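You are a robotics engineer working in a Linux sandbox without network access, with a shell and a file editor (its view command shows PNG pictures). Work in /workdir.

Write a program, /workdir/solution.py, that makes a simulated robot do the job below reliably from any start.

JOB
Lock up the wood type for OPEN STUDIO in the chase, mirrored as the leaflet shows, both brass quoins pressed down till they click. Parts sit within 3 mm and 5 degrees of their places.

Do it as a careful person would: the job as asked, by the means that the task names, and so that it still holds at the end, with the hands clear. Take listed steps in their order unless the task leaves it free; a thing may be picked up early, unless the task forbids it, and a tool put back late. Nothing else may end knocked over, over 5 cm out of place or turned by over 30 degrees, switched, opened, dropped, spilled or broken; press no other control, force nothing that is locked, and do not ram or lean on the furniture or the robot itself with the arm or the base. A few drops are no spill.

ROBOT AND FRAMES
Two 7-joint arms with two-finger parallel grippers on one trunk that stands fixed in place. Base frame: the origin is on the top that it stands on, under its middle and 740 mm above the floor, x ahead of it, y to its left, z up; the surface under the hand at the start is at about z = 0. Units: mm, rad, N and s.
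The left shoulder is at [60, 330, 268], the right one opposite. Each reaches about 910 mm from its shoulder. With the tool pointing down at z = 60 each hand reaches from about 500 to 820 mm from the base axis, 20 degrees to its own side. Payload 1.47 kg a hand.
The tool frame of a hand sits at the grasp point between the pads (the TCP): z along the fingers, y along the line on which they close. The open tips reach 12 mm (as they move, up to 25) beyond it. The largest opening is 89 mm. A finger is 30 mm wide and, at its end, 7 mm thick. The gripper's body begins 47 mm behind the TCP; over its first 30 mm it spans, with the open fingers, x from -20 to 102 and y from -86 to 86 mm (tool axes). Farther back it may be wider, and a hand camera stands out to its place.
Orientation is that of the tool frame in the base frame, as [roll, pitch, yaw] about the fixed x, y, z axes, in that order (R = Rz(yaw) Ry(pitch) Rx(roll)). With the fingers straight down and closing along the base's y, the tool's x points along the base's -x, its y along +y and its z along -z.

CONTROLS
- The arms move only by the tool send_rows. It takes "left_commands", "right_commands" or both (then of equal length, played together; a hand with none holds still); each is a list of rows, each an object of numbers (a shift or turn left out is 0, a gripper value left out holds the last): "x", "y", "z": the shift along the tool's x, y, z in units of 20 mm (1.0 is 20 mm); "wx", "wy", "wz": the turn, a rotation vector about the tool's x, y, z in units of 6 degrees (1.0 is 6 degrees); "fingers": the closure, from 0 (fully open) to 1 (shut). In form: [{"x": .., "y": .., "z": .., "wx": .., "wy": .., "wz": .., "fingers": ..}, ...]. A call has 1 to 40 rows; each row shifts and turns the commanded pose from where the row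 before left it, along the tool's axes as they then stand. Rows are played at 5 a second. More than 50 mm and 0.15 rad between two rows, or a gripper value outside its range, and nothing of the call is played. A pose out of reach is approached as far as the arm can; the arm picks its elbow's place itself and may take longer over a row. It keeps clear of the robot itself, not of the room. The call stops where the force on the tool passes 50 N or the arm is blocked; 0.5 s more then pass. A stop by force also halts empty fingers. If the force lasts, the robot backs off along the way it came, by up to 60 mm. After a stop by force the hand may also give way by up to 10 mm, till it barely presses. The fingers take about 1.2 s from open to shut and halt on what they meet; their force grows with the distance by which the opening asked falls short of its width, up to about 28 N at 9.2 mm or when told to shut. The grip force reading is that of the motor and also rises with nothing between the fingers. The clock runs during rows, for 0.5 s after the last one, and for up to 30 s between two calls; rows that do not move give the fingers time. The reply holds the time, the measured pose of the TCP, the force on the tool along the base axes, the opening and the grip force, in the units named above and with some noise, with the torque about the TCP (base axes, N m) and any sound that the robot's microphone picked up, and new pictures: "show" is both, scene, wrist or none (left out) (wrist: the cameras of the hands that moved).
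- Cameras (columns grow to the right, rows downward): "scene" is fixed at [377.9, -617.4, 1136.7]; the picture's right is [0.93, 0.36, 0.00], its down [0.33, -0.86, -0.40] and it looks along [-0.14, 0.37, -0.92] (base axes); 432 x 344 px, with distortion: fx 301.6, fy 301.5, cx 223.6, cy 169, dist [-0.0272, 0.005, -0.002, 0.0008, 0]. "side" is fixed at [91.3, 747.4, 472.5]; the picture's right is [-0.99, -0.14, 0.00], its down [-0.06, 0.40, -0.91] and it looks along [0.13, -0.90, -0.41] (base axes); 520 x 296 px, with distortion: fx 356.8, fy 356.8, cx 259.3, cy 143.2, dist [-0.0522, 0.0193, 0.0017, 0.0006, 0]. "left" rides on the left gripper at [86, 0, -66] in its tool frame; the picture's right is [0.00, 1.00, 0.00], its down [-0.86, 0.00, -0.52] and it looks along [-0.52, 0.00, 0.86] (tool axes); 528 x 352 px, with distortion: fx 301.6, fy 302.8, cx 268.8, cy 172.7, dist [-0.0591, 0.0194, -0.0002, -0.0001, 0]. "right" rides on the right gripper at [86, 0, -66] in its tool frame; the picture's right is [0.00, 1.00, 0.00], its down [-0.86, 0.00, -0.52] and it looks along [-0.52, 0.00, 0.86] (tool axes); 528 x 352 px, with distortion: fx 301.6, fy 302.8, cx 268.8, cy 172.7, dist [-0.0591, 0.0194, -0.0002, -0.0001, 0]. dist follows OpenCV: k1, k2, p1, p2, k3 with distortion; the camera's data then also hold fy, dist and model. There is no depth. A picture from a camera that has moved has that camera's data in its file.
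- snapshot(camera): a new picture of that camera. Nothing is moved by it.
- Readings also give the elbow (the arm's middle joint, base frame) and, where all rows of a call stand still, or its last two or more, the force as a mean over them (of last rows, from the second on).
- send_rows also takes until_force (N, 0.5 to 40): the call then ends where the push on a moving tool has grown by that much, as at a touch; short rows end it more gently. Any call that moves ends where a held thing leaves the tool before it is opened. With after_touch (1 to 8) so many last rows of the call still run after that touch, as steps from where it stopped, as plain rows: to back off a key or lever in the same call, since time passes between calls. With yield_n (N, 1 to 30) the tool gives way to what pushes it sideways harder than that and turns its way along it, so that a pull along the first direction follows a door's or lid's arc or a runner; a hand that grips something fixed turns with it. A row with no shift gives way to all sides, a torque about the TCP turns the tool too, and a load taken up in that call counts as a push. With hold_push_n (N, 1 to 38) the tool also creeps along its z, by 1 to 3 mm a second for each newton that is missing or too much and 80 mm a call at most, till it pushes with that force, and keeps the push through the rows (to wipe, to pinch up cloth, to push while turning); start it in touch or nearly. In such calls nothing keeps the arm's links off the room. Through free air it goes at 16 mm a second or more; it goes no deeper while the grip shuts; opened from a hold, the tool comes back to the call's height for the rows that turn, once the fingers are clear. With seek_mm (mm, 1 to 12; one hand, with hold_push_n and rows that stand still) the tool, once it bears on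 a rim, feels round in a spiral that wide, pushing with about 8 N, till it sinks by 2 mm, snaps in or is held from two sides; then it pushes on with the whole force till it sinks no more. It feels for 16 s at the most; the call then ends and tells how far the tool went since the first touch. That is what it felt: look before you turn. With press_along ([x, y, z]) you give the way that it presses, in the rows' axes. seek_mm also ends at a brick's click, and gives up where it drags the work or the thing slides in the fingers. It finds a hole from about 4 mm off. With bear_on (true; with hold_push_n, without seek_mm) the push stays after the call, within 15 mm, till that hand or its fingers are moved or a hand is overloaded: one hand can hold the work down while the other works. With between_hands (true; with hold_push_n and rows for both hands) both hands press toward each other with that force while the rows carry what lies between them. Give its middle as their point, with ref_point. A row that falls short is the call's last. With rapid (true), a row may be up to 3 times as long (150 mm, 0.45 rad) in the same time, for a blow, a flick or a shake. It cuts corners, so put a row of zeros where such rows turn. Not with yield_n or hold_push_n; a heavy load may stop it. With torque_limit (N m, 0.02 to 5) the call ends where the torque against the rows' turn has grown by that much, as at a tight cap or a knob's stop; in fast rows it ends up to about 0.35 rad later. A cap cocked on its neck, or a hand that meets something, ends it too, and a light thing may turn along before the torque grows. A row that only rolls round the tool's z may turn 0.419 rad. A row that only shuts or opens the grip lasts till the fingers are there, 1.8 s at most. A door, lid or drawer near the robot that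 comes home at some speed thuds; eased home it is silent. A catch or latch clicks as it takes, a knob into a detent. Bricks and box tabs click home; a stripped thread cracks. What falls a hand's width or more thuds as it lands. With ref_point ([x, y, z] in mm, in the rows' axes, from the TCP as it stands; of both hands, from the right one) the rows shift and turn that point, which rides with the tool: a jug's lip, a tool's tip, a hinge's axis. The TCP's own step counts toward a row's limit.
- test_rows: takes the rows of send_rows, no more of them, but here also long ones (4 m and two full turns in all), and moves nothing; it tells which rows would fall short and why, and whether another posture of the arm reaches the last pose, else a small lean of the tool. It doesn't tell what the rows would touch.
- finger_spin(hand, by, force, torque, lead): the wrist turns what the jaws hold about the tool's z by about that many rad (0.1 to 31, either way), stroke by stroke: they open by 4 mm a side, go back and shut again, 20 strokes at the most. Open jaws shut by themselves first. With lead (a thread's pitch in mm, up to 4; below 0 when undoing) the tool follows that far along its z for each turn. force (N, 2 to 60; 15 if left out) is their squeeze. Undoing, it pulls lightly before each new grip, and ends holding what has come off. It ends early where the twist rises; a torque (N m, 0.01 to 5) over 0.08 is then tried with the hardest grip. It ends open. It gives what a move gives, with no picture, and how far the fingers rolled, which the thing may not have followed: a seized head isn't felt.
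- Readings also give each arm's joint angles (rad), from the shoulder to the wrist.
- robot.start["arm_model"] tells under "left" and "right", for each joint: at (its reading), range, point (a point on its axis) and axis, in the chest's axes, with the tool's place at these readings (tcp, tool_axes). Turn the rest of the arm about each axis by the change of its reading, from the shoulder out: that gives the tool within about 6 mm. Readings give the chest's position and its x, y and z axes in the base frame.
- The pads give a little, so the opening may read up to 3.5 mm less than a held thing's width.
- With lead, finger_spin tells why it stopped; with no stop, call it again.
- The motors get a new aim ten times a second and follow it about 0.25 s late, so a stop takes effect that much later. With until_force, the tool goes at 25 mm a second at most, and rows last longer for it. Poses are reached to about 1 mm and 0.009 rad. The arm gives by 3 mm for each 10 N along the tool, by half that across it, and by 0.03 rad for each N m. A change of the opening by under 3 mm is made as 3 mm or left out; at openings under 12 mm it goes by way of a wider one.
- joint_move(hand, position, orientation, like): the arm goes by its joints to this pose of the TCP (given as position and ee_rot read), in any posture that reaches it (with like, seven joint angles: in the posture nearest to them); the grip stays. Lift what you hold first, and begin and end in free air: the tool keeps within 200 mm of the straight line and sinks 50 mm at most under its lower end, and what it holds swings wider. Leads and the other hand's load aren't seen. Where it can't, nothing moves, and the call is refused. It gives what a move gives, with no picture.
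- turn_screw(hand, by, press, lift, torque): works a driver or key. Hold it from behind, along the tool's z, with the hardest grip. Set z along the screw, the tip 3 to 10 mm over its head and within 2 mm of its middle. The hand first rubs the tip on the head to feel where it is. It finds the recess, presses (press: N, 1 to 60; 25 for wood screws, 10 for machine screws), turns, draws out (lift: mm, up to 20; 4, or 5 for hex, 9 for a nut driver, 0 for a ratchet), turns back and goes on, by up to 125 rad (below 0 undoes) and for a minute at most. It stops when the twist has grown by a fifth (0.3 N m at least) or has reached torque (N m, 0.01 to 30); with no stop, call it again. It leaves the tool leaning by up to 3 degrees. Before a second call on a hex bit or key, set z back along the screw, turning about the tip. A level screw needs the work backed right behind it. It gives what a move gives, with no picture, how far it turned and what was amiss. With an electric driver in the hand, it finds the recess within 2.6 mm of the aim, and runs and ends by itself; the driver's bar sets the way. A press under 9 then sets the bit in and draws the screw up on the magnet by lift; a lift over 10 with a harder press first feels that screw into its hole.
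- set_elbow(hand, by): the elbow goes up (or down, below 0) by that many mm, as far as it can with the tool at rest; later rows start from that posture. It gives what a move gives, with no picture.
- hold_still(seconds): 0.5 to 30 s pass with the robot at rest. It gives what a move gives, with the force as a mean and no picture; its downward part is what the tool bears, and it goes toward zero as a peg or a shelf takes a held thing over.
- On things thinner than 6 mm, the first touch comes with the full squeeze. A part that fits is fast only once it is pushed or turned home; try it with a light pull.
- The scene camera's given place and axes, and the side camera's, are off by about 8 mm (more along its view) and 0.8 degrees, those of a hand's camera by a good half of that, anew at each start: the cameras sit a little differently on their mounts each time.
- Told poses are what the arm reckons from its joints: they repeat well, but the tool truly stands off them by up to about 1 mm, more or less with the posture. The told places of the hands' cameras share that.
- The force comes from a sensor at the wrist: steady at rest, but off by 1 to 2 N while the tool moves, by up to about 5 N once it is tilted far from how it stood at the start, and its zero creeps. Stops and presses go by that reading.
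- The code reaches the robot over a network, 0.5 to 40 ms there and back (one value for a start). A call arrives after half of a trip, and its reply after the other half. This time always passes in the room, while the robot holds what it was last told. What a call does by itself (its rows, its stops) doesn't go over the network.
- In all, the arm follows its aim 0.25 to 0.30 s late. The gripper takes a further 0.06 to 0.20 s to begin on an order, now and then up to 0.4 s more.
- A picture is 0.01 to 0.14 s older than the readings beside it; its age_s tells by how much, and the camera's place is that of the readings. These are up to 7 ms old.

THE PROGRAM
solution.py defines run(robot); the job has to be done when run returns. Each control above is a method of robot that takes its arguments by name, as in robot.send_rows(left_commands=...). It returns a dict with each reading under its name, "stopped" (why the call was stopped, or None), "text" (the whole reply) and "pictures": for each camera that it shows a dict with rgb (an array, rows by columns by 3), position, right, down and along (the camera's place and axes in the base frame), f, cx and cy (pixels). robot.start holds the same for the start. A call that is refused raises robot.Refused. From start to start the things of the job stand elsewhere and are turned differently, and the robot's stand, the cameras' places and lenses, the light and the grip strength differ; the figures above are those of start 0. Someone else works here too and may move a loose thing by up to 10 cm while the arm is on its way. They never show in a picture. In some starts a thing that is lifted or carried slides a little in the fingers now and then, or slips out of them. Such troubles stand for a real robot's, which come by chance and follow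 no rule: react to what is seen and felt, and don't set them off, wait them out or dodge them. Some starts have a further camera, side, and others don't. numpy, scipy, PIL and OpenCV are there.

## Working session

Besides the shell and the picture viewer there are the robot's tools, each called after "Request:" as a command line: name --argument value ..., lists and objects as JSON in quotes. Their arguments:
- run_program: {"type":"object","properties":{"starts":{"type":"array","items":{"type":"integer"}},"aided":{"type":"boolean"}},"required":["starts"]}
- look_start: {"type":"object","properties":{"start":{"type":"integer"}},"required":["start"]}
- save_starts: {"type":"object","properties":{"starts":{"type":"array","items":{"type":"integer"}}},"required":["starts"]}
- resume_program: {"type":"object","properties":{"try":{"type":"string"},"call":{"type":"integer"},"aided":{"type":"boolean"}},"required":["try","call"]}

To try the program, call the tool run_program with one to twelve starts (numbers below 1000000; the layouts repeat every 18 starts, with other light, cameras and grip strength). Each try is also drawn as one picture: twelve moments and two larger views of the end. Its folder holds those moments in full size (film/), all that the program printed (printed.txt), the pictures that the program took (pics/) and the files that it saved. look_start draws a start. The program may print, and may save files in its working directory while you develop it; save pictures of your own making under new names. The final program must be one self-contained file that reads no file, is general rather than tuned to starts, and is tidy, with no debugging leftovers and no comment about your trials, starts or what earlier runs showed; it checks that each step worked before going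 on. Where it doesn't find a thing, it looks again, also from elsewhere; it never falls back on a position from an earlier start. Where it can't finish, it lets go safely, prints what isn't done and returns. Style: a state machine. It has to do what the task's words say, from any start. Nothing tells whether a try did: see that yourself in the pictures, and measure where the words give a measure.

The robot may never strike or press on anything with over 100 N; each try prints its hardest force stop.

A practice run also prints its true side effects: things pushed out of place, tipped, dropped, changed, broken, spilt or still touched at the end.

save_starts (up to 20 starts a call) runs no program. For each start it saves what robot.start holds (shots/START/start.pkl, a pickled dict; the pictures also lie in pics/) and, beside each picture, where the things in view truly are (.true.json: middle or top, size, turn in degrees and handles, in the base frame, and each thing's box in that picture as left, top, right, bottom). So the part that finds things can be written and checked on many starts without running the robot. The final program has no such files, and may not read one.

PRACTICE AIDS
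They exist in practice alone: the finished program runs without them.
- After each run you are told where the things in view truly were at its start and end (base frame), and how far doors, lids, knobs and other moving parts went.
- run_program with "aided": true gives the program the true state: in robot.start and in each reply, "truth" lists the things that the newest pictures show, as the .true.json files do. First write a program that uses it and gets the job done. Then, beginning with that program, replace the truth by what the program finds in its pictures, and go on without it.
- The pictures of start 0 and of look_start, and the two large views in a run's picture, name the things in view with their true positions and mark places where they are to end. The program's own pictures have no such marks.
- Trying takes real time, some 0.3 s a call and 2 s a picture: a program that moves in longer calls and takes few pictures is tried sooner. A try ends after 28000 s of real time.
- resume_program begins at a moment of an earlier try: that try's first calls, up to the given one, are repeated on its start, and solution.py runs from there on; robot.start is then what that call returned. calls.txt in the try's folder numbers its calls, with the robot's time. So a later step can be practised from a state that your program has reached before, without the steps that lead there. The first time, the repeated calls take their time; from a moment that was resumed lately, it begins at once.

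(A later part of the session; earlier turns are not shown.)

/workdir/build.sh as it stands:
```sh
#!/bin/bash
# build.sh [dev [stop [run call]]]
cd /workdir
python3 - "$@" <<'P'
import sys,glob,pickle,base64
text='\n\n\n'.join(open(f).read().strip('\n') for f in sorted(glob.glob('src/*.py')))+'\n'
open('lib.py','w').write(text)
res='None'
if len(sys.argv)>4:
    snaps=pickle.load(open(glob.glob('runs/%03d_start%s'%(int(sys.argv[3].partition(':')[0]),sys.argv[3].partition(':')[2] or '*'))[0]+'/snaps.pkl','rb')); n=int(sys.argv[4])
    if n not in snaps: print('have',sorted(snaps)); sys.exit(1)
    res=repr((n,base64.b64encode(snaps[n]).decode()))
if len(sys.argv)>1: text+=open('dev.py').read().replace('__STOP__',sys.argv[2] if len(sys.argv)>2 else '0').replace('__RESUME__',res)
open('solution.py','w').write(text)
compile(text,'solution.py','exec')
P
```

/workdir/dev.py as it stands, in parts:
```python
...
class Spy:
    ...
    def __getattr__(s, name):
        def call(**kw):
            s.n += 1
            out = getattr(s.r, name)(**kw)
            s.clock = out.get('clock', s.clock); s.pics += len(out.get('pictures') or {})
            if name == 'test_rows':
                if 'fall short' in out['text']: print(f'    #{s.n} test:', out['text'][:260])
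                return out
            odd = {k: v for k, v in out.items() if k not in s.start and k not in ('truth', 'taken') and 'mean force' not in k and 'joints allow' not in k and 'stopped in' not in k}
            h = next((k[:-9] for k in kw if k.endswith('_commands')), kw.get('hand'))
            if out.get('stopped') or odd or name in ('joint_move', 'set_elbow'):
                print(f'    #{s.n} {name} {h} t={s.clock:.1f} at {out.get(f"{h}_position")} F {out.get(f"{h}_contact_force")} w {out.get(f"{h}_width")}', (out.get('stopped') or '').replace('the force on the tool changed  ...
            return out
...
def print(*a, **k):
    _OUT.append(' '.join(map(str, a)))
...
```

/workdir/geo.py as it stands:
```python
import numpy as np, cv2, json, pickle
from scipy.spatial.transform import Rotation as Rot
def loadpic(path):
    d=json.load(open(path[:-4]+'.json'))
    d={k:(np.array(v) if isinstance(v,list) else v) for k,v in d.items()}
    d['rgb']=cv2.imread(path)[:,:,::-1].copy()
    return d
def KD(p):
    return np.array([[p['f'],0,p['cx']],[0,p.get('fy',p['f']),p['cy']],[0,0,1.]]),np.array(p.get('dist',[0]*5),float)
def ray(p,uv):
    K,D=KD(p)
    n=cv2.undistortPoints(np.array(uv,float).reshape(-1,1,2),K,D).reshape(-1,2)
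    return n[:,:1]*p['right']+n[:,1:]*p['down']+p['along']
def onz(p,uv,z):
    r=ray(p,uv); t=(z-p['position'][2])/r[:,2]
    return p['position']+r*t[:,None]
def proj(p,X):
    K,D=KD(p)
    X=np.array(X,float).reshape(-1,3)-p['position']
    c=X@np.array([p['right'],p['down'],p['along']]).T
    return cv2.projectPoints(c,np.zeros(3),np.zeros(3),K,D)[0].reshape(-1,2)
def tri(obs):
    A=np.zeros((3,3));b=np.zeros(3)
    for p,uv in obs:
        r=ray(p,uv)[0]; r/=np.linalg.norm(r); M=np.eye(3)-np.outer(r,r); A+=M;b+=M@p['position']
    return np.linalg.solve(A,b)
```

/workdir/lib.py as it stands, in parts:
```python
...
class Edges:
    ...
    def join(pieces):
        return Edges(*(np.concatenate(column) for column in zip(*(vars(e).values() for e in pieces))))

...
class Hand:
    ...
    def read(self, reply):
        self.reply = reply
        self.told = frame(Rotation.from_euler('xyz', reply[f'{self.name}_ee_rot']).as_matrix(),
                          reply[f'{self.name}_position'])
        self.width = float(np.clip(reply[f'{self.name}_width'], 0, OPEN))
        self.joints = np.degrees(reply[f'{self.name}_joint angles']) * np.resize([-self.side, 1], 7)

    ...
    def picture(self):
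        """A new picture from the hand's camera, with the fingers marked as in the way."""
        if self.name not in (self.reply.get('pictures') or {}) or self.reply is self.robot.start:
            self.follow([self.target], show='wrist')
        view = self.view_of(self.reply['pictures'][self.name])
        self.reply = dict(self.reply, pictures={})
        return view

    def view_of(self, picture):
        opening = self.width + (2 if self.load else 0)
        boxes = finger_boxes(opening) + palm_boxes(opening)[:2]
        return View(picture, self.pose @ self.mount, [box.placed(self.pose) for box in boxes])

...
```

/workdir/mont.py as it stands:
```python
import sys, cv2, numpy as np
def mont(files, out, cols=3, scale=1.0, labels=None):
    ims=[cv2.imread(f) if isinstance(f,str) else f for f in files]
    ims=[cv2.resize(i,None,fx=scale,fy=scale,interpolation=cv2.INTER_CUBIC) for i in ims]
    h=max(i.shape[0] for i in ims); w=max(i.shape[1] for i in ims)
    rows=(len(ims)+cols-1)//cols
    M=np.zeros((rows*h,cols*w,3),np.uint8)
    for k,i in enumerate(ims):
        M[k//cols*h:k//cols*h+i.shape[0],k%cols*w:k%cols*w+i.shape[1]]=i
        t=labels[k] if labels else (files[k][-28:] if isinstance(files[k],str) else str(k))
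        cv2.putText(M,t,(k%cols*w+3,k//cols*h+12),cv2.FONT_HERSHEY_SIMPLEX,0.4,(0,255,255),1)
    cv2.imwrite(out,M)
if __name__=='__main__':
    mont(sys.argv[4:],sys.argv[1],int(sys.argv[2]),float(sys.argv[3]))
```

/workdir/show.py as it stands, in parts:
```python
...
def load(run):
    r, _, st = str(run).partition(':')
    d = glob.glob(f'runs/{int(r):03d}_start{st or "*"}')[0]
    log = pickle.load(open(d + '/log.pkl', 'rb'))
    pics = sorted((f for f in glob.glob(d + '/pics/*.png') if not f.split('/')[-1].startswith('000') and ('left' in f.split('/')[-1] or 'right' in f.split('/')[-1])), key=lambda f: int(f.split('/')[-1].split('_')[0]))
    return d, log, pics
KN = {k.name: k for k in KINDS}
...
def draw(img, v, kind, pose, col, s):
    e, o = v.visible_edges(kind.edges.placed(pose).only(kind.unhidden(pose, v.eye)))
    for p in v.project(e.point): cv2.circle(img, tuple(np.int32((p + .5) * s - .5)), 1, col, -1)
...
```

```bash
cd /workdir && python3 - <<'E'
p='show.py'; s=open(p).read()
s=s.replace("""    d = glob.glob(f'runs/{int(run):03d}_*')[0]
""","""    r, _, st = str(run).partition(':')
    d = glob.glob(f'runs/{int(r):03d}_start{st or "*"}')[0]
""")
open(p,'w').write(s)
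p='build.sh'; s=open(p).read()
s=s.replace("""glob.glob(f'runs/{int(sys.argv[3]):03d}_*')[0]""","""glob.glob('runs/%03d_start%s'%(int(sys.argv[3].partition(':')[0]),sys.argv[3].partition(':')[2] or '*'))[0]""")
open(p,'w').write(s)
E
for s in 0 1 2; do echo == $s; grep -v "^  loose" runs/011_start$s/out.txt | awk '/cannot/{c++} c<2{print}' | sed -n '4,200p' | grep -v "no room" | head -62 | cut -c1-190; done
```

```text
== 0
    #16 set_elbow right t=27.3 at [361.8, -178.9, 189.5] F [0.1, 0.1, -0.1] w 88.8   [  2. -25.  23. 146.  11.  58. 117.]
  chase [ 369.4 -170.6   20. ] -0.33 leaflet [ 547.2 -109.7] -0.6
  mount [-0.4 -3.8  7.1] [-0.6  0.   0. ] offset [0. 0. 0.]
  mount [ 1.3 -2.2  1.4] [-0.1  0.4  0.1] offset [-1.   0.3  0. ]
#22 t=38 APPROACH star [right]
  star at [386.9  36.   11.5] up [-0. -0.  1.] score 0.92 right w50.0 o66.0 lean 0 rest False q [ 52.  12.  -3. 120.   1.  49. -71.] -> PICK
#24 t=43 PICK star [right]
#28 t=52 SET_IN star [right]
  in hand star moved [-1.1 -0.3  1.1] turned [0.1 1.3 0.2] score 0.88 w 50.0
    #33 send_rows right t=60.0 at [407.3, -247.2, 52.5] F [-0.1, 1.2, -0.2] w 50.0 stopped in row 12 (right hand): TOUCH  
#35 t=62 PUSH_HOME star [right]
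    #41 send_rows right t=70.4 at [387.6, -257.5, 60.1] F [-1.9, 0.4, 0.7] w 0.0 stopped in row 14 (right hand): TOUCH  
  forme star(0.3,0.2,0.2|0.86) off [-1.1 -0.1  0. ]
#43 t=74 APPROACH O [right]
  O at [ 112.8 -471.4   11.5] up [-0.  0.  1.] score 0.88 right w30.0 o46.0 lean 22 rest True q [-30. -46. -23. 167. -23.  80.  -9.] -> PICK
#45 t=78 PICK O [right]
#49 t=85 SET_ASIDE O [right]
  in hand O moved [-0.7 -0.2 -0.2] turned [-0.3 -0.5 -0. ] score 0.65 w 30.0
    #53 send_rows right t=91.8 at [359.7, -515.4, 31.7] F [0.1, 0.3, 1.5] w 30.0 stopped in row 12 (right hand): TOUCH  
#55 t=95 APPROACH O [right]
  O at [ 350.4 -510.7   11.5] up [-0. -0.  1.] score 0.91 right w50.0 o66.0 lean 0 rest False q [ -4. -18. -27. 151. -11.  46. -83.] -> PICK
#57 t=98 PICK O [right]
#61 t=106 SET_IN O [right]
  in hand O moved [-0.8 -0.2  0.1] turned [ 0.  -0.4  0. ] score 0.75 w 50.0
    #66 send_rows right t=115.5 at [407.1, -225.9, 52.0] F [0.0, 1.0, 0.0] w 50.0 stopped in row 10 (right hand): TOUCH  
#68 t=118 PUSH_HOME O [right]
    #74 send_rows right t=126.8 at [387.6, -222.6, 60.1] F [-1.2, 0.5, 0.3] w 0.0 stopped in row 15 (right hand): TOUCH  
  forme star(0.4,-0.1,0.1|0.87) O(1.0,0.1,0.2|0.84) off [-1.  -0.3  0. ]
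#76 t=130 SEARCH P [right]
#78 t=133 SEARCH P [right]
    #81 joint_move right t=137.3 at [200.4, -629.6, 229.0] F [-0.1, 0.0, -0.1] w 88.8   [ -62.  -28.   -3.  143.   -1.   64. -119.]
#83 t=140 APPROACH P [left]
  P at [94.1 72.5 11.5] up [0. 0. 1.] score 0.86 left w27.0 o43.0 lean 22 rest True q [-26. -37. -38. 160. -44.  70. -40.] -> PICK
#85 t=144 PICK P [left]
#89 t=151 SET_ASIDE P [left]
SET_ASIDE: the P cannot be made out in the left hand
#91 t=154 RECOVER P [left]
#96 t=158 SET_ASIDE P [left]
== 1
    #16 set_elbow right t=27.5 at [366.4, -77.6, 187.0] F [0.1, 0.1, -0.3] w 88.9   [ -6. -15.  44. 135.  12.  56. 130.]
  chase [370.1 -70.6  20. ] -0.51 leaflet [588.1 -95.9] 1.8
  mount [ 0.1  2.3 -2.8] [-0.2  0.2  0.1] offset [0. 0. 0.]
  mount [ 2.9 -2.4  4. ] [ 0.2 -0.  -0.2] offset [ 0.5 -1.3  0. ]
#22 t=37 APPROACH star [right]
  star at [ 536.2 -134.6   11.5] up [-0. -0.  1.] score 0.91 right w50.0 o66.0 lean 0 rest False q [  15.   15.    9.  116.   -3.   50. -106.] -> PICK
#24 t=43 PICK star [right]
PICK: the jaws did not close on the star
#28 t=50 RECOVER star [right]
#31 t=54 APPROACH star [right]
  star at [ 536.2 -134.6   11.5] up [-0. -0.  1.] score 0.91 right w50.0 o66.0 lean 0 rest False q [  14.   15.   10.  116.   -3.   50. -107.] -> CHOOSE
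#35 t=56 APPROACH star [right]
  star at [534.7 -80.5  11.5] up [-0. -0.  1.] score 0.90 right w50.0 o66.0 lean 0 rest False q [  17.   19.   13.  110.   -5.   52. -105.] -> PICK
#37 t=58 PICK star [right]
#41 t=65 SET_IN star [right]
  in hand star moved [-1.3 -0.1  1.2] turned [-0.   1.2  0.1] score 0.84 w 50.0
    #46 send_rows right t=74.1 at [406.7, -146.3, 53.4] F [-0.6, 1.1, -0.7] w 50.0 stopped in row 13 (right hand): TOUCH  
#48 t=76 PUSH_HOME star [right]
    #54 send_rows right t=84.7 at [387.3, -156.6, 60.0] F [-1.8, 0.0, -0.3] w 0.0 stopped in row 15 (right hand): TOUCH  
    #55 send_rows right t=85.6 at [387.0, -156.7, 62.2] F [-2.1, -0.1, -0.1] w 0.0 stopped in row 2 (right hand): the force on the tool passed its limit at 50 N (the readings are from after 
    #56 send_rows right t=87.5 at [417.4, -156.8, 160.1] F [-0.1, 0.2, -0.3] w 88.9  {'stops so far': '1, the hardest at 50 N'} 
  forme star(0.3,0.3,0.4|0.84) off [-0.2 -1.3  0. ]
#56 t=88 APPROACH O [right]
    #58 send_rows right t=89.8 at [517.2, -314.4, 130.9] F [0.1, 0.2, -0.6] w 88.9  {'stops so far': '1, the hardest at 50 N'} 
  O at [ 518.4 -318.3   11.5] up [-0. -0.  1.] score 0.87 right w50.0 o66.0 lean 0 rest False q [  6.   5.  -4. 128.   0.  47. -96.] -> PICK
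#58 t=90 PICK O [right]
    #59 send_rows right t=91.9 at [517.3, -311.9, 55.8] F [0.0, 0.1, -0.7] w 66.1  {'stops so far': '1, the hardest at 50 N'} 
    #60 send_rows right t=93.7 at [518.4, -312.1, 31.2] F [-0.1, 0.5, -0.5] w 66.1  {'stops so far': '1, the hardest at 50 N'} 
    #61 send_rows right t=95.6 at [518.4, -312.1, 31.4] F [-0.1, 0.4, -0.5] w 50.0  {'stops so far': '1, the hardest at 50 N'} 
    #62 send_rows right t=97.5 at [517.4, -312.8, 89.0] F [-0.1, 0.4, -1.0] w 50.0  {'stops so far': '1, the hardest at 50 N'} 
#62 t=98 SET_IN O [right]
    #64 send_rows right t=99.5 at [405.8, -122.2, 88.8] F [-0.3, -0.2, -0.9] w 50.0  {'stops so far': '1, the hardest at 50 N'} 
  in hand O moved [-1.2  0.   0.6] turned [ 0.1 -0.7  0.1] score 0.74 w 50.0
    #65 send_rows right t=101.4 at [406.7, -122.4, 78.1] F [0.0, 0.1, -0.5] w 50.0  {'stops so far': '1, the hardest at 50 N'} 
    #66 send_rows right t=103.5 at [406.7, -122.5, 51.5] F [-0.2, 0.3, -0.2] w 50.0  {'stops so far': '1, the hardest at 50 N'} 
    #67 send_rows right t=106.2 at [406.8, -124.5, 52.0] F [-0.2, 1.6, -0.5] w 50.0 stopped in row 11 (right hand): TOUCH {'stops so far': '1, the hardest at 50 N'} 
    #68 send_rows right t=107.2 at [406.7, -124.6, 51.9] F [-0.4, 0.3, -0.1] w 56.0  {'stops so far': '1, the hardest at 50 N'} 
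    #69 send_rows right t=108.1 at [406.9, -122.3, 52.0] F [-0.1, -0.2, -0.5] w 56.0  {'stops so far': '1, the hardest at 50 N'} 
#69 t=108 PUSH_HOME O [right]
    #70 send_rows right t=109.6 at [406.9, -121.6, 80.1] F [-0.3, 0.3, -0.6] w 56.0  {'stops so far': '1, the hardest at 50 N'} 
    #72 send_rows right t=111.0 at [372.2, -122.4, 81.9] F [0.0, 0.1, 0.1] w 0.0  {'stops so far': '1, the hardest at 50 N'} 
    #73 send_rows right t=112.0 at [372.3, -121.3, 72.0] F [0.2, 0.1, -0.6] w 0.0  {'stops so far': '1, the hardest at 50 N'} 
    #74 send_rows right t=113.3 at [373.1, -121.8, 60.0] F [-0.8, 0.3, -0.6] w 0.0  {'stops so far': '1, the hardest at 50 N'} 
    #75 send_rows right t=116.5 at [386.7, -121.8, 59.5] F [-1.3, 0.0, -0.3] w 0.0 stopped in row 13 (right hand): TOUCH {'stops so far': '1, the hardest at 50 N'} 
    #76 send_rows right t=117.8 at [382.2, -121.4, 84.8] F [-0.5, 0.2, -0.5] w 0.0  {'stops so far': '1, the hardest at 50 N'} 
    #77 send_rows right t=119.8 at [418.4, -130.3, 159.6] F [0.0, 0.0, -0.4] w 88.9  {'stops so far': '1, the hardest at 50 N'} 
  forme star(-0.1,0.3,0.2|0.83) O(0.0,0.2,0.1|0.84) off [-0.1 -1.3  0. ]
#77 t=120 APPROACH P [right]
    #79 send_rows right t=123.5 at [198.9, -628.4, 231.2] F [0.0, 0.4, -1.0] w 88.9  {'stops so far': '1, the hardest at 50 N'} 
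    #80 joint_move right t=124.9 at [199.1, -628.1, 230.4] F [-0.3, 0.3, -0.7] w 88.9  {'stops so far': '1, the hardest at 50 N'} [-63. -28.  -2. 143.  -1.  65. -61.]
    #82 send_rows left t=130.5 at [503.9, 323.2, 130.9] F [-0.1, 0.2, 0.2] w 88.9  {'stops so far': '1, the hardest at 50 N'} 
  P at [495.9 322.7  11.5] up [0. 0. 1.] score 0.87 left w50.0 o66.0 lean 0 rest False q [ 12.   3. -12. 131.   1.  46.   2.] -> PICK
#82 t=130 PICK P [left]
    #83 send_rows left t=133.2 at [501.8, 322.8, 56.1] F [-0.1, -0.1, 0.2] w 66.1  {'stops so far': '1, the hardest at 50 N'} 
    #84 send_rows left t=135.1 at [502.1, 322.3, 30.0] F [0.1, 0.2, 0.3] w 66.1  {'stops so far': '1, the hardest at 50 N'} 
    #85 send_rows left t=137.0 at [502.2, 322.3, 30.5] F [-0.2, 0.2, 0.5] w 50.0  {'stops so far': '1, the hardest at 50 N'} 
    #86 send_rows left t=138.8 at [502.3, 322.5, 88.6] F [-0.2, -0.1, -0.3] w 50.0  {'stops so far': '1, the hardest at 50 N'} 
#86 t=139 SET_IN P [left]
    #88 send_rows left t=142.2 at [405.9, -93.8, 88.9] F [-0.4, 0.1, -0.4] w 50.0  {'stops so far': '1, the hardest at 50 N'} 
  in hand P moved [-0.6  0.3 -0. ] turned [ 0.1 -0.2  0.2] score 0.77 w 50.0
    #89 send_rows left t=143.8 at [406.4, -93.4, 78.5] F [-0.1, -0.1, 0.2] w 50.0  {'stops so far': '1, the hardest at 50 N'} 
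    #90 send_rows left t=146.1 at [406.3, -92.5, 52.1] F [-0.3, 0.1, -0.1] w 50.0  {'stops so far': '1, the hardest at 50 N'} 
== 2
    #4 joint_move left t=8.7 at [198.7, 629.0, 229.4] F [-0.2, 0.1, 0.0] w 88.7   [ -62.  -28.   -3.  143.   -1.   65. -120.]
    #15 joint_move right t=28.6 at [198.5, -628.5, 232.0] F [-0.4, 0.0, -0.1] w 88.7   [-65. -28.  -1. 143.  -0.  65. 117.]
    #20 set_elbow left t=38.0 at [322.7, 69.9, 189.3] F [-0.2, 0.0, -0.2] w 88.7   [  9. -20.  34. 140.  13.  57. -46.]
  chase [320.6  79.4  20. ] 0.11 leaflet [552.4  79.7] 0.2
  mount [ 1.3 -0.9 -2.1] [-0.3  0.1  0. ] offset [ 0.7 -0.5  0. ]
  mount [ 3.3 -1.2 -2.2] [-0. -0.  0.] offset [0. 0. 0.]
#24 t=44 SEARCH star [left]
    #25 set_elbow left t=49.4 at [322.0, 85.7, 189.7] F [-0.2, -0.1, -0.1] w 88.7   [ 13. -22.  28. 143.  12.  57. 113.]
    #26 test: left hand would fall short: row 8 (row 8: the arm would meet the other arm; short by 13.0 mm and 0.017 rad; no clear posture reaches the last pose from here; it does with the t
SEARCH: the left hand finds no way to [ 199. -211.  260.]
#26 t=49 RECOVER star [left]
#28 t=51 SEARCH star [left]
#32 t=55 SEARCH star [left]
#34 t=59 SEARCH star [left]
#36 t=62 APPROACH star [left]
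  star at [149.9 497.8  11.5] up [0. 0. 1.] score 0.91 left w22.0 o38.0 lean 22 rest True q [ 35. -41.  41. 161.  13.  71. -45.] -> PICK
#38 t=64 PICK star [left]
#42 t=71 SET_ASIDE star [left]
  in hand star moved [-2.1 -0.2  1.5] turned [-0.2 -1.3 -0.2] score 0.73 w 21.5
    #46 send_rows left t=80.1 at [420.4, 362.3, 32.1] F [-0.2, 0.1, 0.6] w 21.5 stopped in row 13 (left hand): TOUCH  
#48 t=83 APPROACH star [left]
  star at [412.1 360.1  11.5] up [-0.  0.  1.] score 0.91 left w50.0 o66.0 lean 0 rest False q [-23. -17.  29. 149.  11.  46.  78.] -> PICK
#50 t=86 PICK star [left]
#54 t=94 SET_IN star [left]
  in hand star moved [-1.  -0.3  1.9] turned [ 0.   0.6 -0. ] score 0.81 w 49.9
    #59 send_rows left t=102.2 at [356.6, 2.7, 53.3] F [0.0, 1.1, -0.1] w 49.9 stopped in row 9 (left hand): TOUCH  
#61 t=104 PUSH_HOME star [left]
    #67 send_rows left t=112.5 at [337.1, -5.1, 61.0] F [-1.3, 0.0, 0.2] w 0.0 stopped in row 13 (left hand): TOUCH  
  forme star(-0.1,0.3,0.0|0.85) off [ 0.9 -0.2  0. ]
#69 t=116 APPROACH O [left]
  O at [ 226.5 -131.1   11.5] up [0. 0. 1.] score 0.87 left w50.0 o66.0 lean 0 rest False q [-60.  10. -10. 121.   2.  49.  27.] -> PICK
#71 t=118 PICK O [left]
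#75 t=127 SET_IN O [left]
  in hand O moved [-0.2 -0.3  0.1] turned [ 0.2  0.3 -0. ] score 0.75 w 49.9
    #80 send_rows left t=134.7 at [355.7, 24.3, 51.5] F [0.2, 1.0, 0.0] w 49.9 stopped in row 8 (left hand): TOUCH  
#82 t=137 PUSH_HOME O [left]
    #88 send_rows left t=145.3 at [337.3, 27.8, 59.6] F [-1.2, -0.6, 0.1] w 0.0 stopped in row 13 (left hand): TOUCH  
  forme star(-0.0,0.0,0.0|0.74) O(-0.7,-0.8,0.6|0.86) off [ 0.9 -0.   0. ]
#90 t=149 APPROACH P [left]
    #93 joint_move left t=155.0 at [199.3, 630.8, 229.2] F [0.1, -0.2, 0.3] w 88.4   [-66. -27.   1. 143.   1.  65. -46.]
    #94 test: right hand would fall short: row 21, 22, 23 (row 21: the arm would meet the other arm; short by 40.0 mm and 0.175 rad; no clear posture reaches the last pose from here; it does
APPROACH: the right hand finds no way to [218. 277. 131.]
#94 t=155 RECOVER P [right]
#96 t=157 APPROACH P [right]
    #99 test: right hand would fall short: row 26 (row 26: the arm would meet the other arm; short by 41.0 mm and 0.035 rad; no clear posture reaches the last pose from here; it does with th
APPROACH: the right hand finds no way to [218. 277. 131.]
#99 t=157 RECOVER P [right]
#101 t=159 APPROACH P [right]
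  P at [224.1 274.4  11.5] up [0. 0. 1.] score 0.88 left w50.0 o66.0 lean 22 rest True q [ 19. -45. -45. 161. -21.  77.  36.] -> PICK
#105 t=163 PICK P [left]
#109 t=171 SET_ASIDE P [left]
    #110 set_elbow left t=172.2 at [230.6, 269.2, 87.7] F [0.5, -0.2, 0.0] w 49.9   [  4. -28.  24. 166.   6.  62. -20.]
  in hand P moved [-3.7  0.6  9.1] turned [-0.1 20.3  0. ] score 0.64 w 49.9
SET_ASIDE: the P cannot go down there
#112 t=174 RECOVER P [left]
#118 t=180 SET_ASIDE P [left]
#118 t=180 RECOVER P [left]
#123 t=185 SET_ASIDE P [left]
#123 t=185 RECOVER P [left]
#128 t=190 SET_ASIDE P [left]
#128 t=190 RECOVER P [left]
#133 t=195 SET_ASIDE P [left]
```

```bash
cd /workdir && sed -i "s/and 'stopped in' not in k}/and 'stopped in' not in k and 'stops so far' not in k}/" dev.py && cat > tr.py <<'E'
import sys,pickle,glob,numpy as np
np.set_printoptions(precision=1,suppress=True,linewidth=220)
r,_,st=sys.argv[1].partition(':'); d=glob.glob(f'runs/{int(r):03d}_start{st or "*"}')[0]
for n,h,k,op,o,a,goal,told,ok,F,w,text in pickle.load(open(d+'/trace.pkl','rb')):
    if int(sys.argv[2])<=n<=int(sys.argv[3]): print(n,h,k,op,o,'from',a[:3,3],'goal',goal[:3,3],'err',(told-goal)[:3,3],ok,F,w,text[-700:].replace('\n',' | ') if len(sys.argv)>4 else '')
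E
python3 tr.py 11:1 41 56; python3 tr.py 11:1 54 55 t; grep -n "test:" runs/011_start2/out.txt | cut -c1-330; grep -n -B3 -A3 "E cannot go" runs/011_start1/out.txt | cut -c1-150
cat > t15.py <<'E'
from off import *
ims=[]
for run,n in (('11:0',91),('11:1',None),('11:2',112)):
    d,log,pics=load(run)
    i=max(k for k,e in enumerate(log) if e['load']) if n is None else next(k for k,e in enumerate(log) if e['n']>=n)
    e=log[i]; v=view_of(e,pics[i]); kind=KN[e['load'][0]]
    print(run,i,[t for t in e['truth'] if f' {kind.name.lower()} ' in t['name']], (e['tool']@e['load'][1])[:3,3])
    for pose in (e['load'][1],e.get('measured',e['load'][1])):
        s=4; img=cv2.resize(picture(pics[i])['rgb'],None,fx=s,fy=s,interpolation=cv2.INTER_CUBIC); draw(img,v,kind,e['tool']@pose,(0,255,0),s)
        ims.append(np.ascontiguousarray(img[165*s:320*s,165*s:365*s,::-1]))
    ims.append(cv2.resize(cv2.cvtColor(np.uint8(255*v.warm[165:320,165:365]),cv2.COLOR_GRAY2BGR),None,fx=s,fy=s))
mont(ims,'v/a.png',3,0.6)
E
python3 t15.py
```

```text
41 right 6 None {} from [529.3 -73.2  31. ] goal [529.2 -72.9  88.9] err [ 0.4 -0.3 -0.2] True [0.1, -0.1, -0.7] 50.0 
43 right 8 None {'show': 'wrist'} from [529.6 -73.2  88.7] goal [ 406.6 -143.6   88.9] err [-0.3  0.7  0.1] True [-0.5, 0.4, -0.9] 50.0 
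44 right 2 None {} from [ 406.3 -142.9   89. ] goal [ 406.4 -142.5   78.8] err [-0.   0.1 -0.9] True [-0.2, -0.5, -0.8] 50.0 
45 right 8 None {'until_force': 5} from [ 406.4 -142.4   77.9] goal [ 406.4 -142.5   52.6] err [-0.  -0.5 -0.2] True [-0.1, 0.3, -0.7] 50.0 
46 right 13 None {'until_force': 2.5} from [ 406.4 -143.    52.4] goal [ 406.4 -148.7   52.5] err [0.3 2.4 0.9] False [-0.6, 1.1, -0.7] 50.0 
47 right 1 56.043665988002154 {} from [ 406.7 -146.3   53.4] goal [ 406.7 -146.3   53.4] err [ 0.2 -0.2 -0.3] True [-0.3, 0.5, -0.2] 56.0 
48 right 2 None {} from [ 406.9 -146.5   53.1] goal [ 406.8 -143.9   53.3] err [ 0.1 -0.2 -0.4] True [-0.4, 0.2, -0.4] 56.0 
49 right 4 None {} from [ 406.9 -144.1   52.9] goal [ 406.8 -143.9   79.9] err [-0.4  0.  -0.6] True [-0.1, 0.1, -0.6] 56.0 
51 right 4 0 {} from [ 406.4 -143.9   79.3] goal [ 372.5 -156.4   82.2] err [-0.5 -0.2 -0.9] True [0.0, -0.1, -0.5] 0.0 
52 right 2 None {} from [ 372.  -156.6   81.3] goal [ 372.5 -156.4   71.2] err [ 0.  -0.3 -0.2] True [-0.1, 0.2, -0.7] 0.0 
53 right 4 None {'until_force': 5} from [ 372.5 -156.7   71. ] goal [ 372.5 -156.4   60.7] err [ 0.4 -0.  -0.1] True [-0.3, 0.0, -0.4] 0.0 
54 right 17 None {'until_force': 4} from [ 372.9 -156.4   60.6] goal [ 391.5 -156.5   60.7] err [-4.2 -0.1 -0.7] False [-1.8, 0.0, -0.3] 0.0 
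55 right 4 None {} from [ 387.3 -156.6   60. ] goal [ 382.8 -156.6   85. ] err [  4.2  -0.1 -22.8] False [-2.1, -0.1, -0.1] 0.0 
56 right 7 88.8 {'show': 'wrist'} from [ 387.  -156.7   62.2] goal [ 418.2 -156.8  160. ] err [-0.8 -0.   0.1] True [-0.1, 0.2, -0.3] 88.8 
54 right 17 None {'until_force': 4} from [ 372.9 -156.4   60.6] goal [ 391.5 -156.5   60.7] err [-4.2 -0.1 -0.7] False [-1.8, 0.0, -0.3] 0.0 122, -0.475, -0.007, 2.484, -0.007, 1.14, 1.925] | left_elbow: [22.0, 252.0, 553.1] | right_position: [387.3, -156.6, 60.0] | right_ee_rot: [-3.135, 0.0, 1.564] | right_contact_force: [-1.8, 0.0, -0.3] | right_moment: [0.02, -0.03, 0.0] | right_width: 0.0 | right_grasp_force: 22.2 | right_joint angles: [0.312, 0.002, 0.175, 2.599, 0.007, 0.548, -1.084] | right_elbow: [106.9, -304.8, 560.9] | right joints allow a turn about the tool's z of: [4.014, -1.92] | chest position: [-0.1, 0.1, 267.9] | chest axes: [[1.0, 0.0, 0.0], [0.0, 1.0, 0.0], [0.0, 0.0, 1.0]] | stopped in row 15 (right hand): the force on the tool changed by as much as was asked; the commanded pose now lies on the row's line, as far along as the tool got
55 right 4 None {} from [ 387.3 -156.6   60. ] goal [ 382.8 -156.6   85. ] err [  4.2  -0.1 -22.8] False [-2.1, -0.1, -0.1] 0.0 .14, 1.925] | left_elbow: [22.0, 252.0, 553.1] | right_position: [387.0, -156.7, 62.2] | right_ee_rot: [3.138, -0.002, 1.564] | right_contact_force: [-2.1, -0.1, -0.1] | right_moment: [0.0, -0.07, 0.01] | right_width: 0.0 | right_grasp_force: 0.1 | right_joint angles: [0.314, -0.012, 0.175, 2.609, 0.005, 0.541, -1.08] | right_elbow: [103.0, -306.0, 562.0] | right joints allow a turn about the tool's z of: [4.014, -1.92] | chest position: [-0.1, 0.1, 267.9] | chest axes: [[1.0, 0.0, 0.0], [0.0, 1.0, 0.0], [0.0, 0.0, 1.0]] | stops so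 far: 1, the hardest at 50 N | stopped in row 2 (right hand): the force on the tool passed its limit at 50 N (the readings are from after the stop); the commanded pose is now the measured one
13:    #26 test: left hand would fall short: row 8 (row 8: the arm would meet the other arm; short by 13.0 mm and 0.017 rad; no clear posture reaches the last pose from here; it does with the tool turned by [-0.262, 0.0, 0.0] rad about the base axes)
48:    #94 test: right hand would fall short: row 21, 22, 23 (row 21: the arm would meet the other arm; short by 40.0 mm and 0.175 rad; no clear posture reaches the last pose from here; it does with the tool turned by [-0.035, 0.262, 0.0] rad about the base axes)
52:    #99 test: right hand would fall short: row 26 (row 26: the arm would meet the other arm; short by 41.0 mm and 0.035 rad; no clear posture reaches the last pose from here; it does with the tool turned by [-0.035, 0.262, 0.0] rad about the base axes)
95-#114 t=188 SET_ASIDE E [right]
96-    #116 send_rows right t=189.8 at [296.7, -575.2, 89.2] F [-0.5, -0.1, -0.6] w 50.0  {'stops so far': '1, the hardest at 50 N'} 
97-  in hand E moved [-1.7  0.5  7.3] turned [ 0.8 19.3 -0.7] score 0.64 w 50.0
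98:SET_ASIDE: the E cannot go down there
99-#116 t=190 RECOVER E [right]
100-    #117 send_rows left t=191.2 at [200.1, 630.7, 230.5] F [-0.2, 0.0, 0.0] w 88.9  {'stops so far': '1, the hardest at 50 N'} 
101-    #118 send_rows right t=192.0 at [296.2, -575.0, 89.2] F [-0.4, 0.0, -0.9] w 50.0  {'stops so far': '1, the hardest at 50 N'} 
11:0 19 [{'name': 'letter p block', 'centre': [411.0, 31.0, 71.0], 'size': [27.0, 50.0, 23.0], 'yaw': 80.0, 'tilt': 0, 'foot_top_z': [59.0, 83.0]}] [410.6  30.2  71.1]
11:1 22 [{'name': 'letter e block', 'centre': [290.0, -570.0, 71.0], 'size': [25.0, 50.0, 23.0], 'yaw': -40.0, 'tilt': 0, 'foot_top_z': [59.0, 82.0]}] [ 290.2 -571.    70.8]
11:2 20 [{'name': 'letter p block', 'centre': [409.0, 361.0, 71.0], 'size': [27.0, 50.0, 23.0], 'yaw': 0.0, 'tilt': 0, 'foot_top_z': [59.0, 83.0]}] [410.3 360.8  70.9]
```

View /workdir/v/a.png

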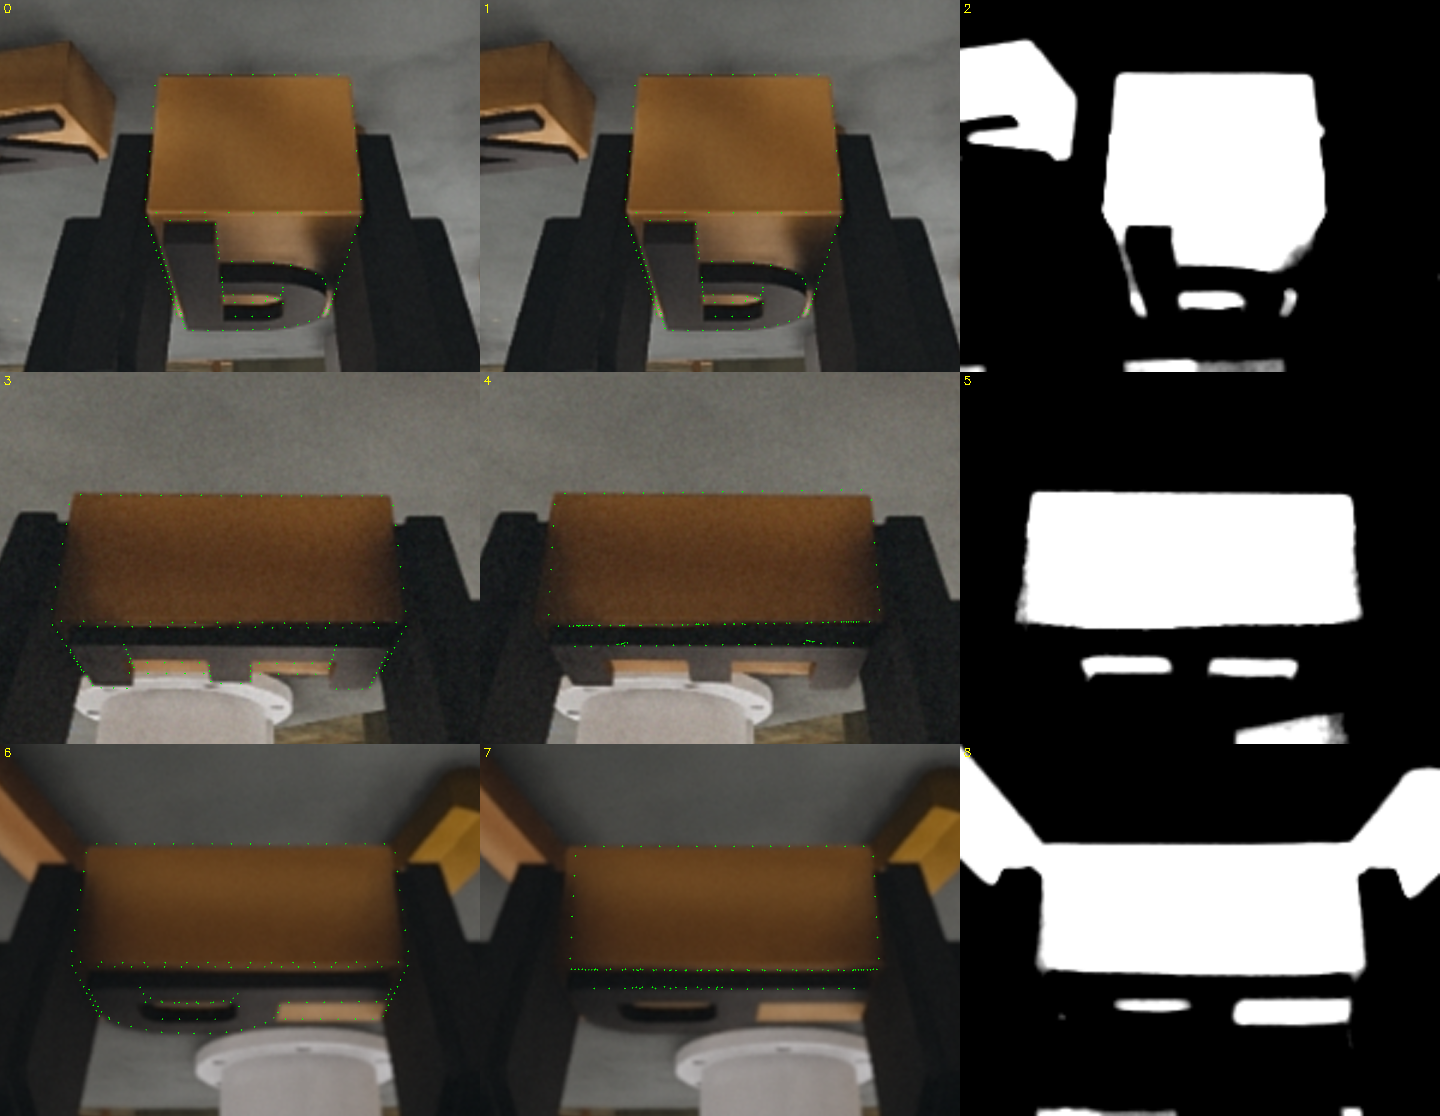

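```bash
cd /workdir && sed -n '52,57p' runs/011_start1/calls.txt; cat > solution.py <<'E'
import numpy as np
def run(robot):
    def show(t,o): print(t,o['clock'],o['right_position'],o['right_ee_rot'],o['right_contact_force'],o['right_moment'],o['right_width'],o['right_grasp_force'],o.get('stopped'),[ (x['centre'],x['yaw'],x['tilt']) for x in o.get('truth',[]) if 'star' in x['name']][:1])
    show('start',robot.start)
    robot.snapshot(camera='right'); robot.snapshot(camera='scene')
    from scipy.spatial.transform import Rotation
    R=Rotation.from_euler('xyz',robot.start['right_ee_rot']).as_matrix()
    def row(v): return dict(zip('xyz',map(float,R.T@np.array(v)/20)))
    show('back',robot.send_rows(right_commands=[row((-4.5,0,0)),row((0,0,0)),row((0,0,12.5)),row((0,0,12.5))],show='wrist'))
E
```

```text
52 79.7 s send_rows
53 81.1 s send_rows
54 84.7 s send_rows
55 85.6 s send_rows
56 87.5 s send_rows
57 88.0 s test_rows
```

Request:
resume_program --try "011_start1" --call 54 --aided true

```text
start 1: the program ran to its end; ended at 86 s after 3 calls; force stops 0; side effects: none; picture: runs/012_start1/film.png
truly, at the start (base frame, mm): star block middle [537.0, -133.0, 12.0], turned -47.0 degrees; letter o block middle [518.0, -318.0, 12.0], turned 98.0 degrees; letter p block middle [496.0, 323.0, 12.0], turned 177.0 degrees; letter e block middle [154.0, -497.0, 12.0], turned -65.0 degrees; letter n block middle [360.0, 313.0, 12.0], turned -71.0 degrees; star block middle [372.0, -474.0, 12.0], turned 109.0 degrees; letter s block middle [237.0, -309.0, 12.0], turned -13.0 degrees; letter t block middle [168.0, -10.0, 12.0], turned -71.0 degrees; letter u block middle [367.0, -285.0, 12.0], turned 149.0 degrees; letter d block middle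 [252.0, 282.0, 12.0], turned -53.0 degrees; letter i block middle [506.0, -233.0, 12.0], turned -49.0 degrees; letter o block middle [395.0, 379.0, 12.0], turned 65.0 degrees; thin reglet middle [247.0, 412.0, 6.0], turned -174.0 degrees; long spacing bar middle [440.0, -340.0, 9.0], turned -88.0 degrees; short spacing bar middle [494.0, 158.0, 9.0], turned -119.0 degrees; short quoin middle [224.0, -241.0, 8.0], turned -129.0 degrees
truly, at the end (base frame, mm): star block middle [419.0, -155.0, 32.0], turned -90.0 degrees; letter o block middle [518.0, -318.0, 12.0], turned 98.0 degrees; letter p block middle [496.0, 323.0, 12.0], turned 177.0 degrees; letter e block middle [154.0, -497.0, 12.0], turned -65.0 degrees; letter n block middle [360.0, 313.0, 12.0], turned -71.0 degrees; star block middle [372.0, -474.0, 12.0], turned 109.0 degrees; letter s block middle [237.0, -309.0, 12.0], turned -13.0 degrees; letter t block middle [168.0, -10.0, 12.0], turned -71.0 degrees; letter u block middle [367.0, -285.0, 12.0], turned 149.0 degrees; letter d block middle [252.0, 282.0, 12.0], turned -53.0 degrees; letter i block middle [506.0, -233.0, 12.0], turned -49.0 degrees; letter o block middle [395.0, 379.0, 12.0], turned 65.0 degrees; thin reglet middle [247.0, 412.0, 6.0], turned -174.0 degrees; long spacing bar middle [440.0, -340.0, 9.0], turned -88.0 degrees; short spacing bar middle [494.0, 158.0, 9.0], turned -119.0 degrees; short quoin middle [224.0, -241.0, 8.0], turned -129.0 degrees
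start 84.7 [387.2, -156.7, 60.1] [-3.135, 0.0, 1.564] [-1.8, 0.0, -0.3] [0.02, -0.03, 0.0] 0.0 22.8 stopped in row 15 (right hand): the force on the tool changed by as much as was asked; the commanded pose now lies on the row's line, as far along as the tool got [([419.0, -155.0, 32.0], -90.0, 0)]
back 86.2 [382.4, -156.8, 86.1] [3.138, -0.002, 1.564] [0.2, 0.4, -0.5] [-0.05, 0.03, 0.0] 0.0 22.2 None [([419.0, -155.0, 32.0], -90.0, 0)]
```

```bash
cd /workdir && ls runs/012_start1/pics | grep png | tail -5; python3 - <<'E'
import glob,cv2,numpy as np
from mont import mont
f=sorted(glob.glob('runs/012_start1/pics/*right.png'))
ims=[cv2.resize(np.uint8(255*(cv2.imread(x)[130:300,170:370]/255)**0.6),None,fx=4,fy=4,interpolation=cv2.INTER_CUBIC) for x in f[-2:]]
mont(ims,'v/a.png',2,1)
E
```

```text
069_right.png
070_scene.png
071_right.png
```

View /workdir/v/a.png

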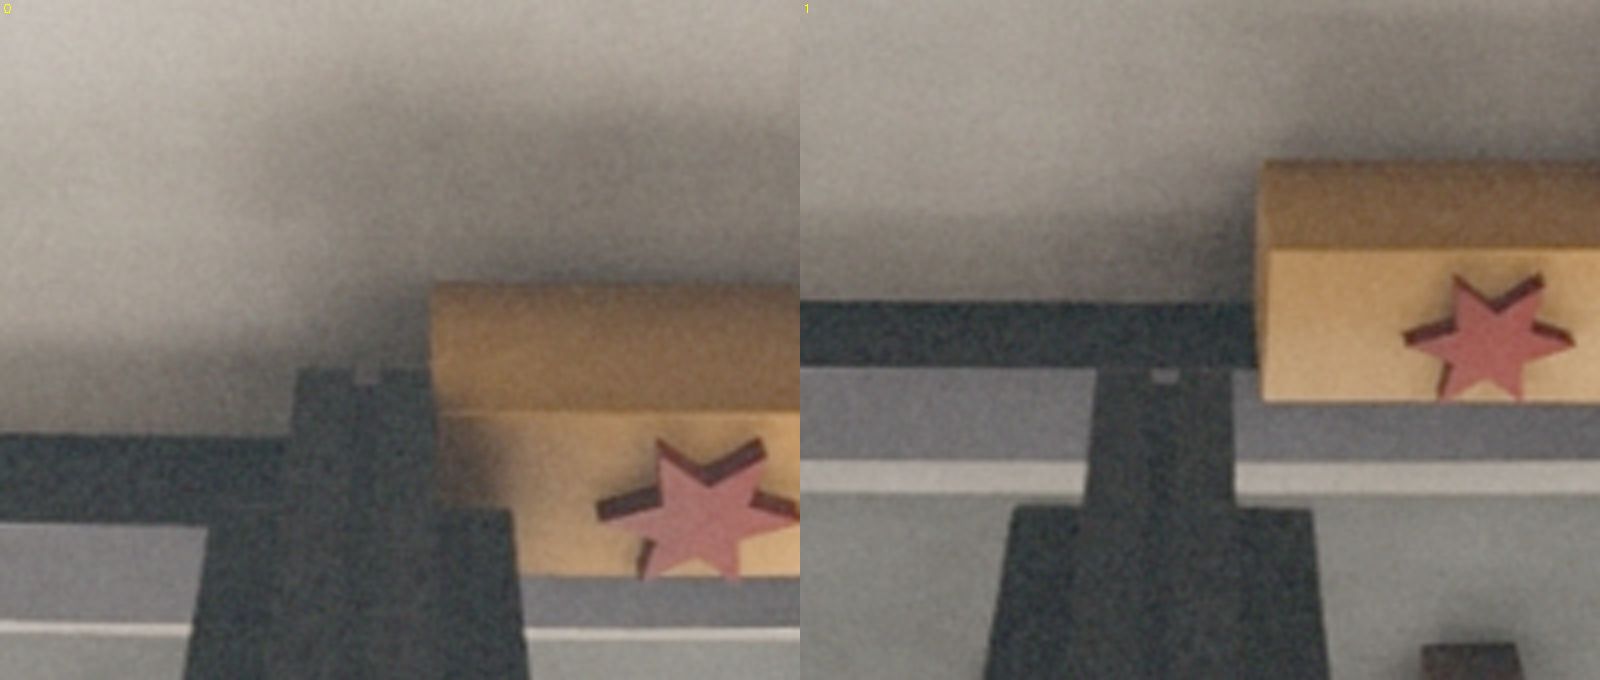

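```bash
cd /workdir && cat > solution.py <<'E'
import numpy as np, time
def run(robot):
    from scipy.spatial.transform import Rotation
    R=Rotation.from_euler('xyz',robot.start['right_ee_rot']).as_matrix()
    def row(v,**k): return dict(zip('xyz',map(float,R.T@np.array(v,float)/20)),**k)
    rng=np.random.default_rng(1)
    o=robot.start
    for mode,x0 in ((1.0,383.),(1-5/88.8,380.5)):
        out=[]
        for k in range(30):
            o=robot.send_rows(right_commands=[row((-4.5,0,0)),row((0,0,0)),row((0,0,12.5)),row((0,0,12.5))])
            if o['stopped']: out.append('STOP '+o['stopped'][:90]+str(o['right_position'])+str(o['right_width']))
            p=np.array(o['right_position']); g=np.array([x0,-156.6+rng.normal()*.3,60.4+rng.normal()*.3])
            o=robot.send_rows(right_commands=[row((g-p)*(1,1,0),fingers=mode),row((0,0,0)),row((0,0,0)),row((g-p)*(0,0,.5)),row((g-p)*(0,0,.5))])
            o=robot.send_rows(right_commands=[row((0.6,0,0))]*20,until_force=4)
            out.append(f"{o['right_position'][0]}/{o['right_contact_force'][0]}/{o['right_width']}")
        print(mode,' '.join(out))
E
```

```text
(no output)
```

Request:
resume_program --try "011_start1" --call 54

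```text
start 1: the program ran to its end; ended at 463 s after 180 calls; force stops 0; side effects: type is still touched; picture: runs/013_start1/film.png
truly, at the start (base frame, mm): star block middle [537.0, -133.0, 12.0], turned -47.0 degrees; letter o block middle [518.0, -318.0, 12.0], turned 98.0 degrees; letter p block middle [496.0, 323.0, 12.0], turned 177.0 degrees; letter e block middle [154.0, -497.0, 12.0], turned -65.0 degrees; letter n block middle [360.0, 313.0, 12.0], turned -71.0 degrees; star block middle [372.0, -474.0, 12.0], turned 109.0 degrees; letter s block middle [237.0, -309.0, 12.0], turned -13.0 degrees; letter t block middle [168.0, -10.0, 12.0], turned -71.0 degrees; letter u block middle [367.0, -285.0, 12.0], turned 149.0 degrees; letter d block middle [252.0, 282.0, 12.0], turned -53.0 degrees; letter i block middle [506.0, -233.0, 12.0], turned -49.0 degrees; letter o block middle [395.0, 379.0, 12.0], turned 65.0 degrees; thin reglet middle [247.0, 412.0, 6.0], turned -174.0 degrees; long spacing bar middle [440.0, -340.0, 9.0], turned -88.0 degrees; short spacing bar middle [494.0, 158.0, 9.0], turned -119.0 degrees; short quoin middle [224.0, -241.0, 8.0], turned -129.0 degrees
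truly, at the end (base frame, mm): star block middle [419.0, -156.0, 32.0], turned -90.0 degrees; letter o block middle [518.0, -318.0, 12.0], turned 98.0 degrees; letter p block middle [496.0, 323.0, 12.0], turned 177.0 degrees; letter e block middle [154.0, -497.0, 12.0], turned -65.0 degrees; letter n block middle [360.0, 313.0, 12.0], turned -71.0 degrees; star block middle [372.0, -474.0, 12.0], turned 109.0 degrees; letter s block middle [237.0, -309.0, 12.0], turned -13.0 degrees; letter t block middle [168.0, -10.0, 12.0], turned -71.0 degrees; letter u block middle [367.0, -285.0, 12.0], turned 149.0 degrees; letter d block middle [252.0, 282.0, 12.0], turned -53.0 degrees; letter i block middle [506.0, -233.0, 12.0], turned -49.0 degrees; letter o block middle [395.0, 379.0, 12.0], turned 65.0 degrees; thin reglet middle [247.0, 412.0, 6.0], turned -174.0 degrees; long spacing bar middle [440.0, -340.0, 9.0], turned -88.0 degrees; short spacing bar middle [494.0, 158.0, 9.0], turned -119.0 degrees; short quoin middle [224.0, -241.0, 8.0], turned -129.0 degrees
1.0 387.1/-1.1/0.0 386.9/-2.0/0.0 387.0/-1.2/0.0 387.1/-1.5/0.0 387.0/-1.4/0.0 386.9/-1.3/0.0 387.0/-1.0/0.0 386.8/-1.4/0.0 387.0/-1.4/0.0 386.7/-1.5/0.0 387.0/-1.3/0.0 387.0/-1.8/0.0 386.9/-1.3/0.0 387.0/-1.4/0.0 387.1/-1.7/0.0 386.9/-1.1/0.0 386.8/-1.0/0.0 387.2/-1.6/0.0 386.8/-1.7/0.0 386.8/-1.4/0.0 386.9/-1.3/0.0 387.0/-1.4/0.0 386.9/-1.2/0.0 386.9/-1.4/0.0 386.7/-1.4/0.0 387.0/-1.9/0.0 386.9/-0.7/0.0 387.0/-1.8/0.0 386.9/-1.7/0.0 386.9/-1.8/0.0
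0.9436936936936937 389.1/-2.3/3.8 388.6/-1.9/3.8 389.0/-2.3/3.8 389.0/-2.2/3.8 389.1/-2.1/3.8 388.8/-2.2/3.8 388.9/-2.6/3.8 389.0/-2.6/3.8 388.9/-2.4/3.8 388.8/-2.2/3.8 388.8/-2.2/3.8 388.9/-2.0/3.8 389.0/-2.1/3.8 388.8/-2.1/3.8 389.0/-2.2/3.8 389.1/-2.4/3.8 388.8/-2.0/3.8 388.7/-2.3/3.8 388.9/-1.9/3.8 389.0/-2.3/3.8 388.8/-2.6/3.8 388.9/-2.5/3.8 389.1/-1.6/3.8 389.2/-2.1/3.8 388.9/-2.1/3.8 388.9/-2.1/3.8 388.9/-1.9/3.8 388.9/-2.3/3.8 388.8/-2.0/3.8 389.2/-2.0/3.8
```

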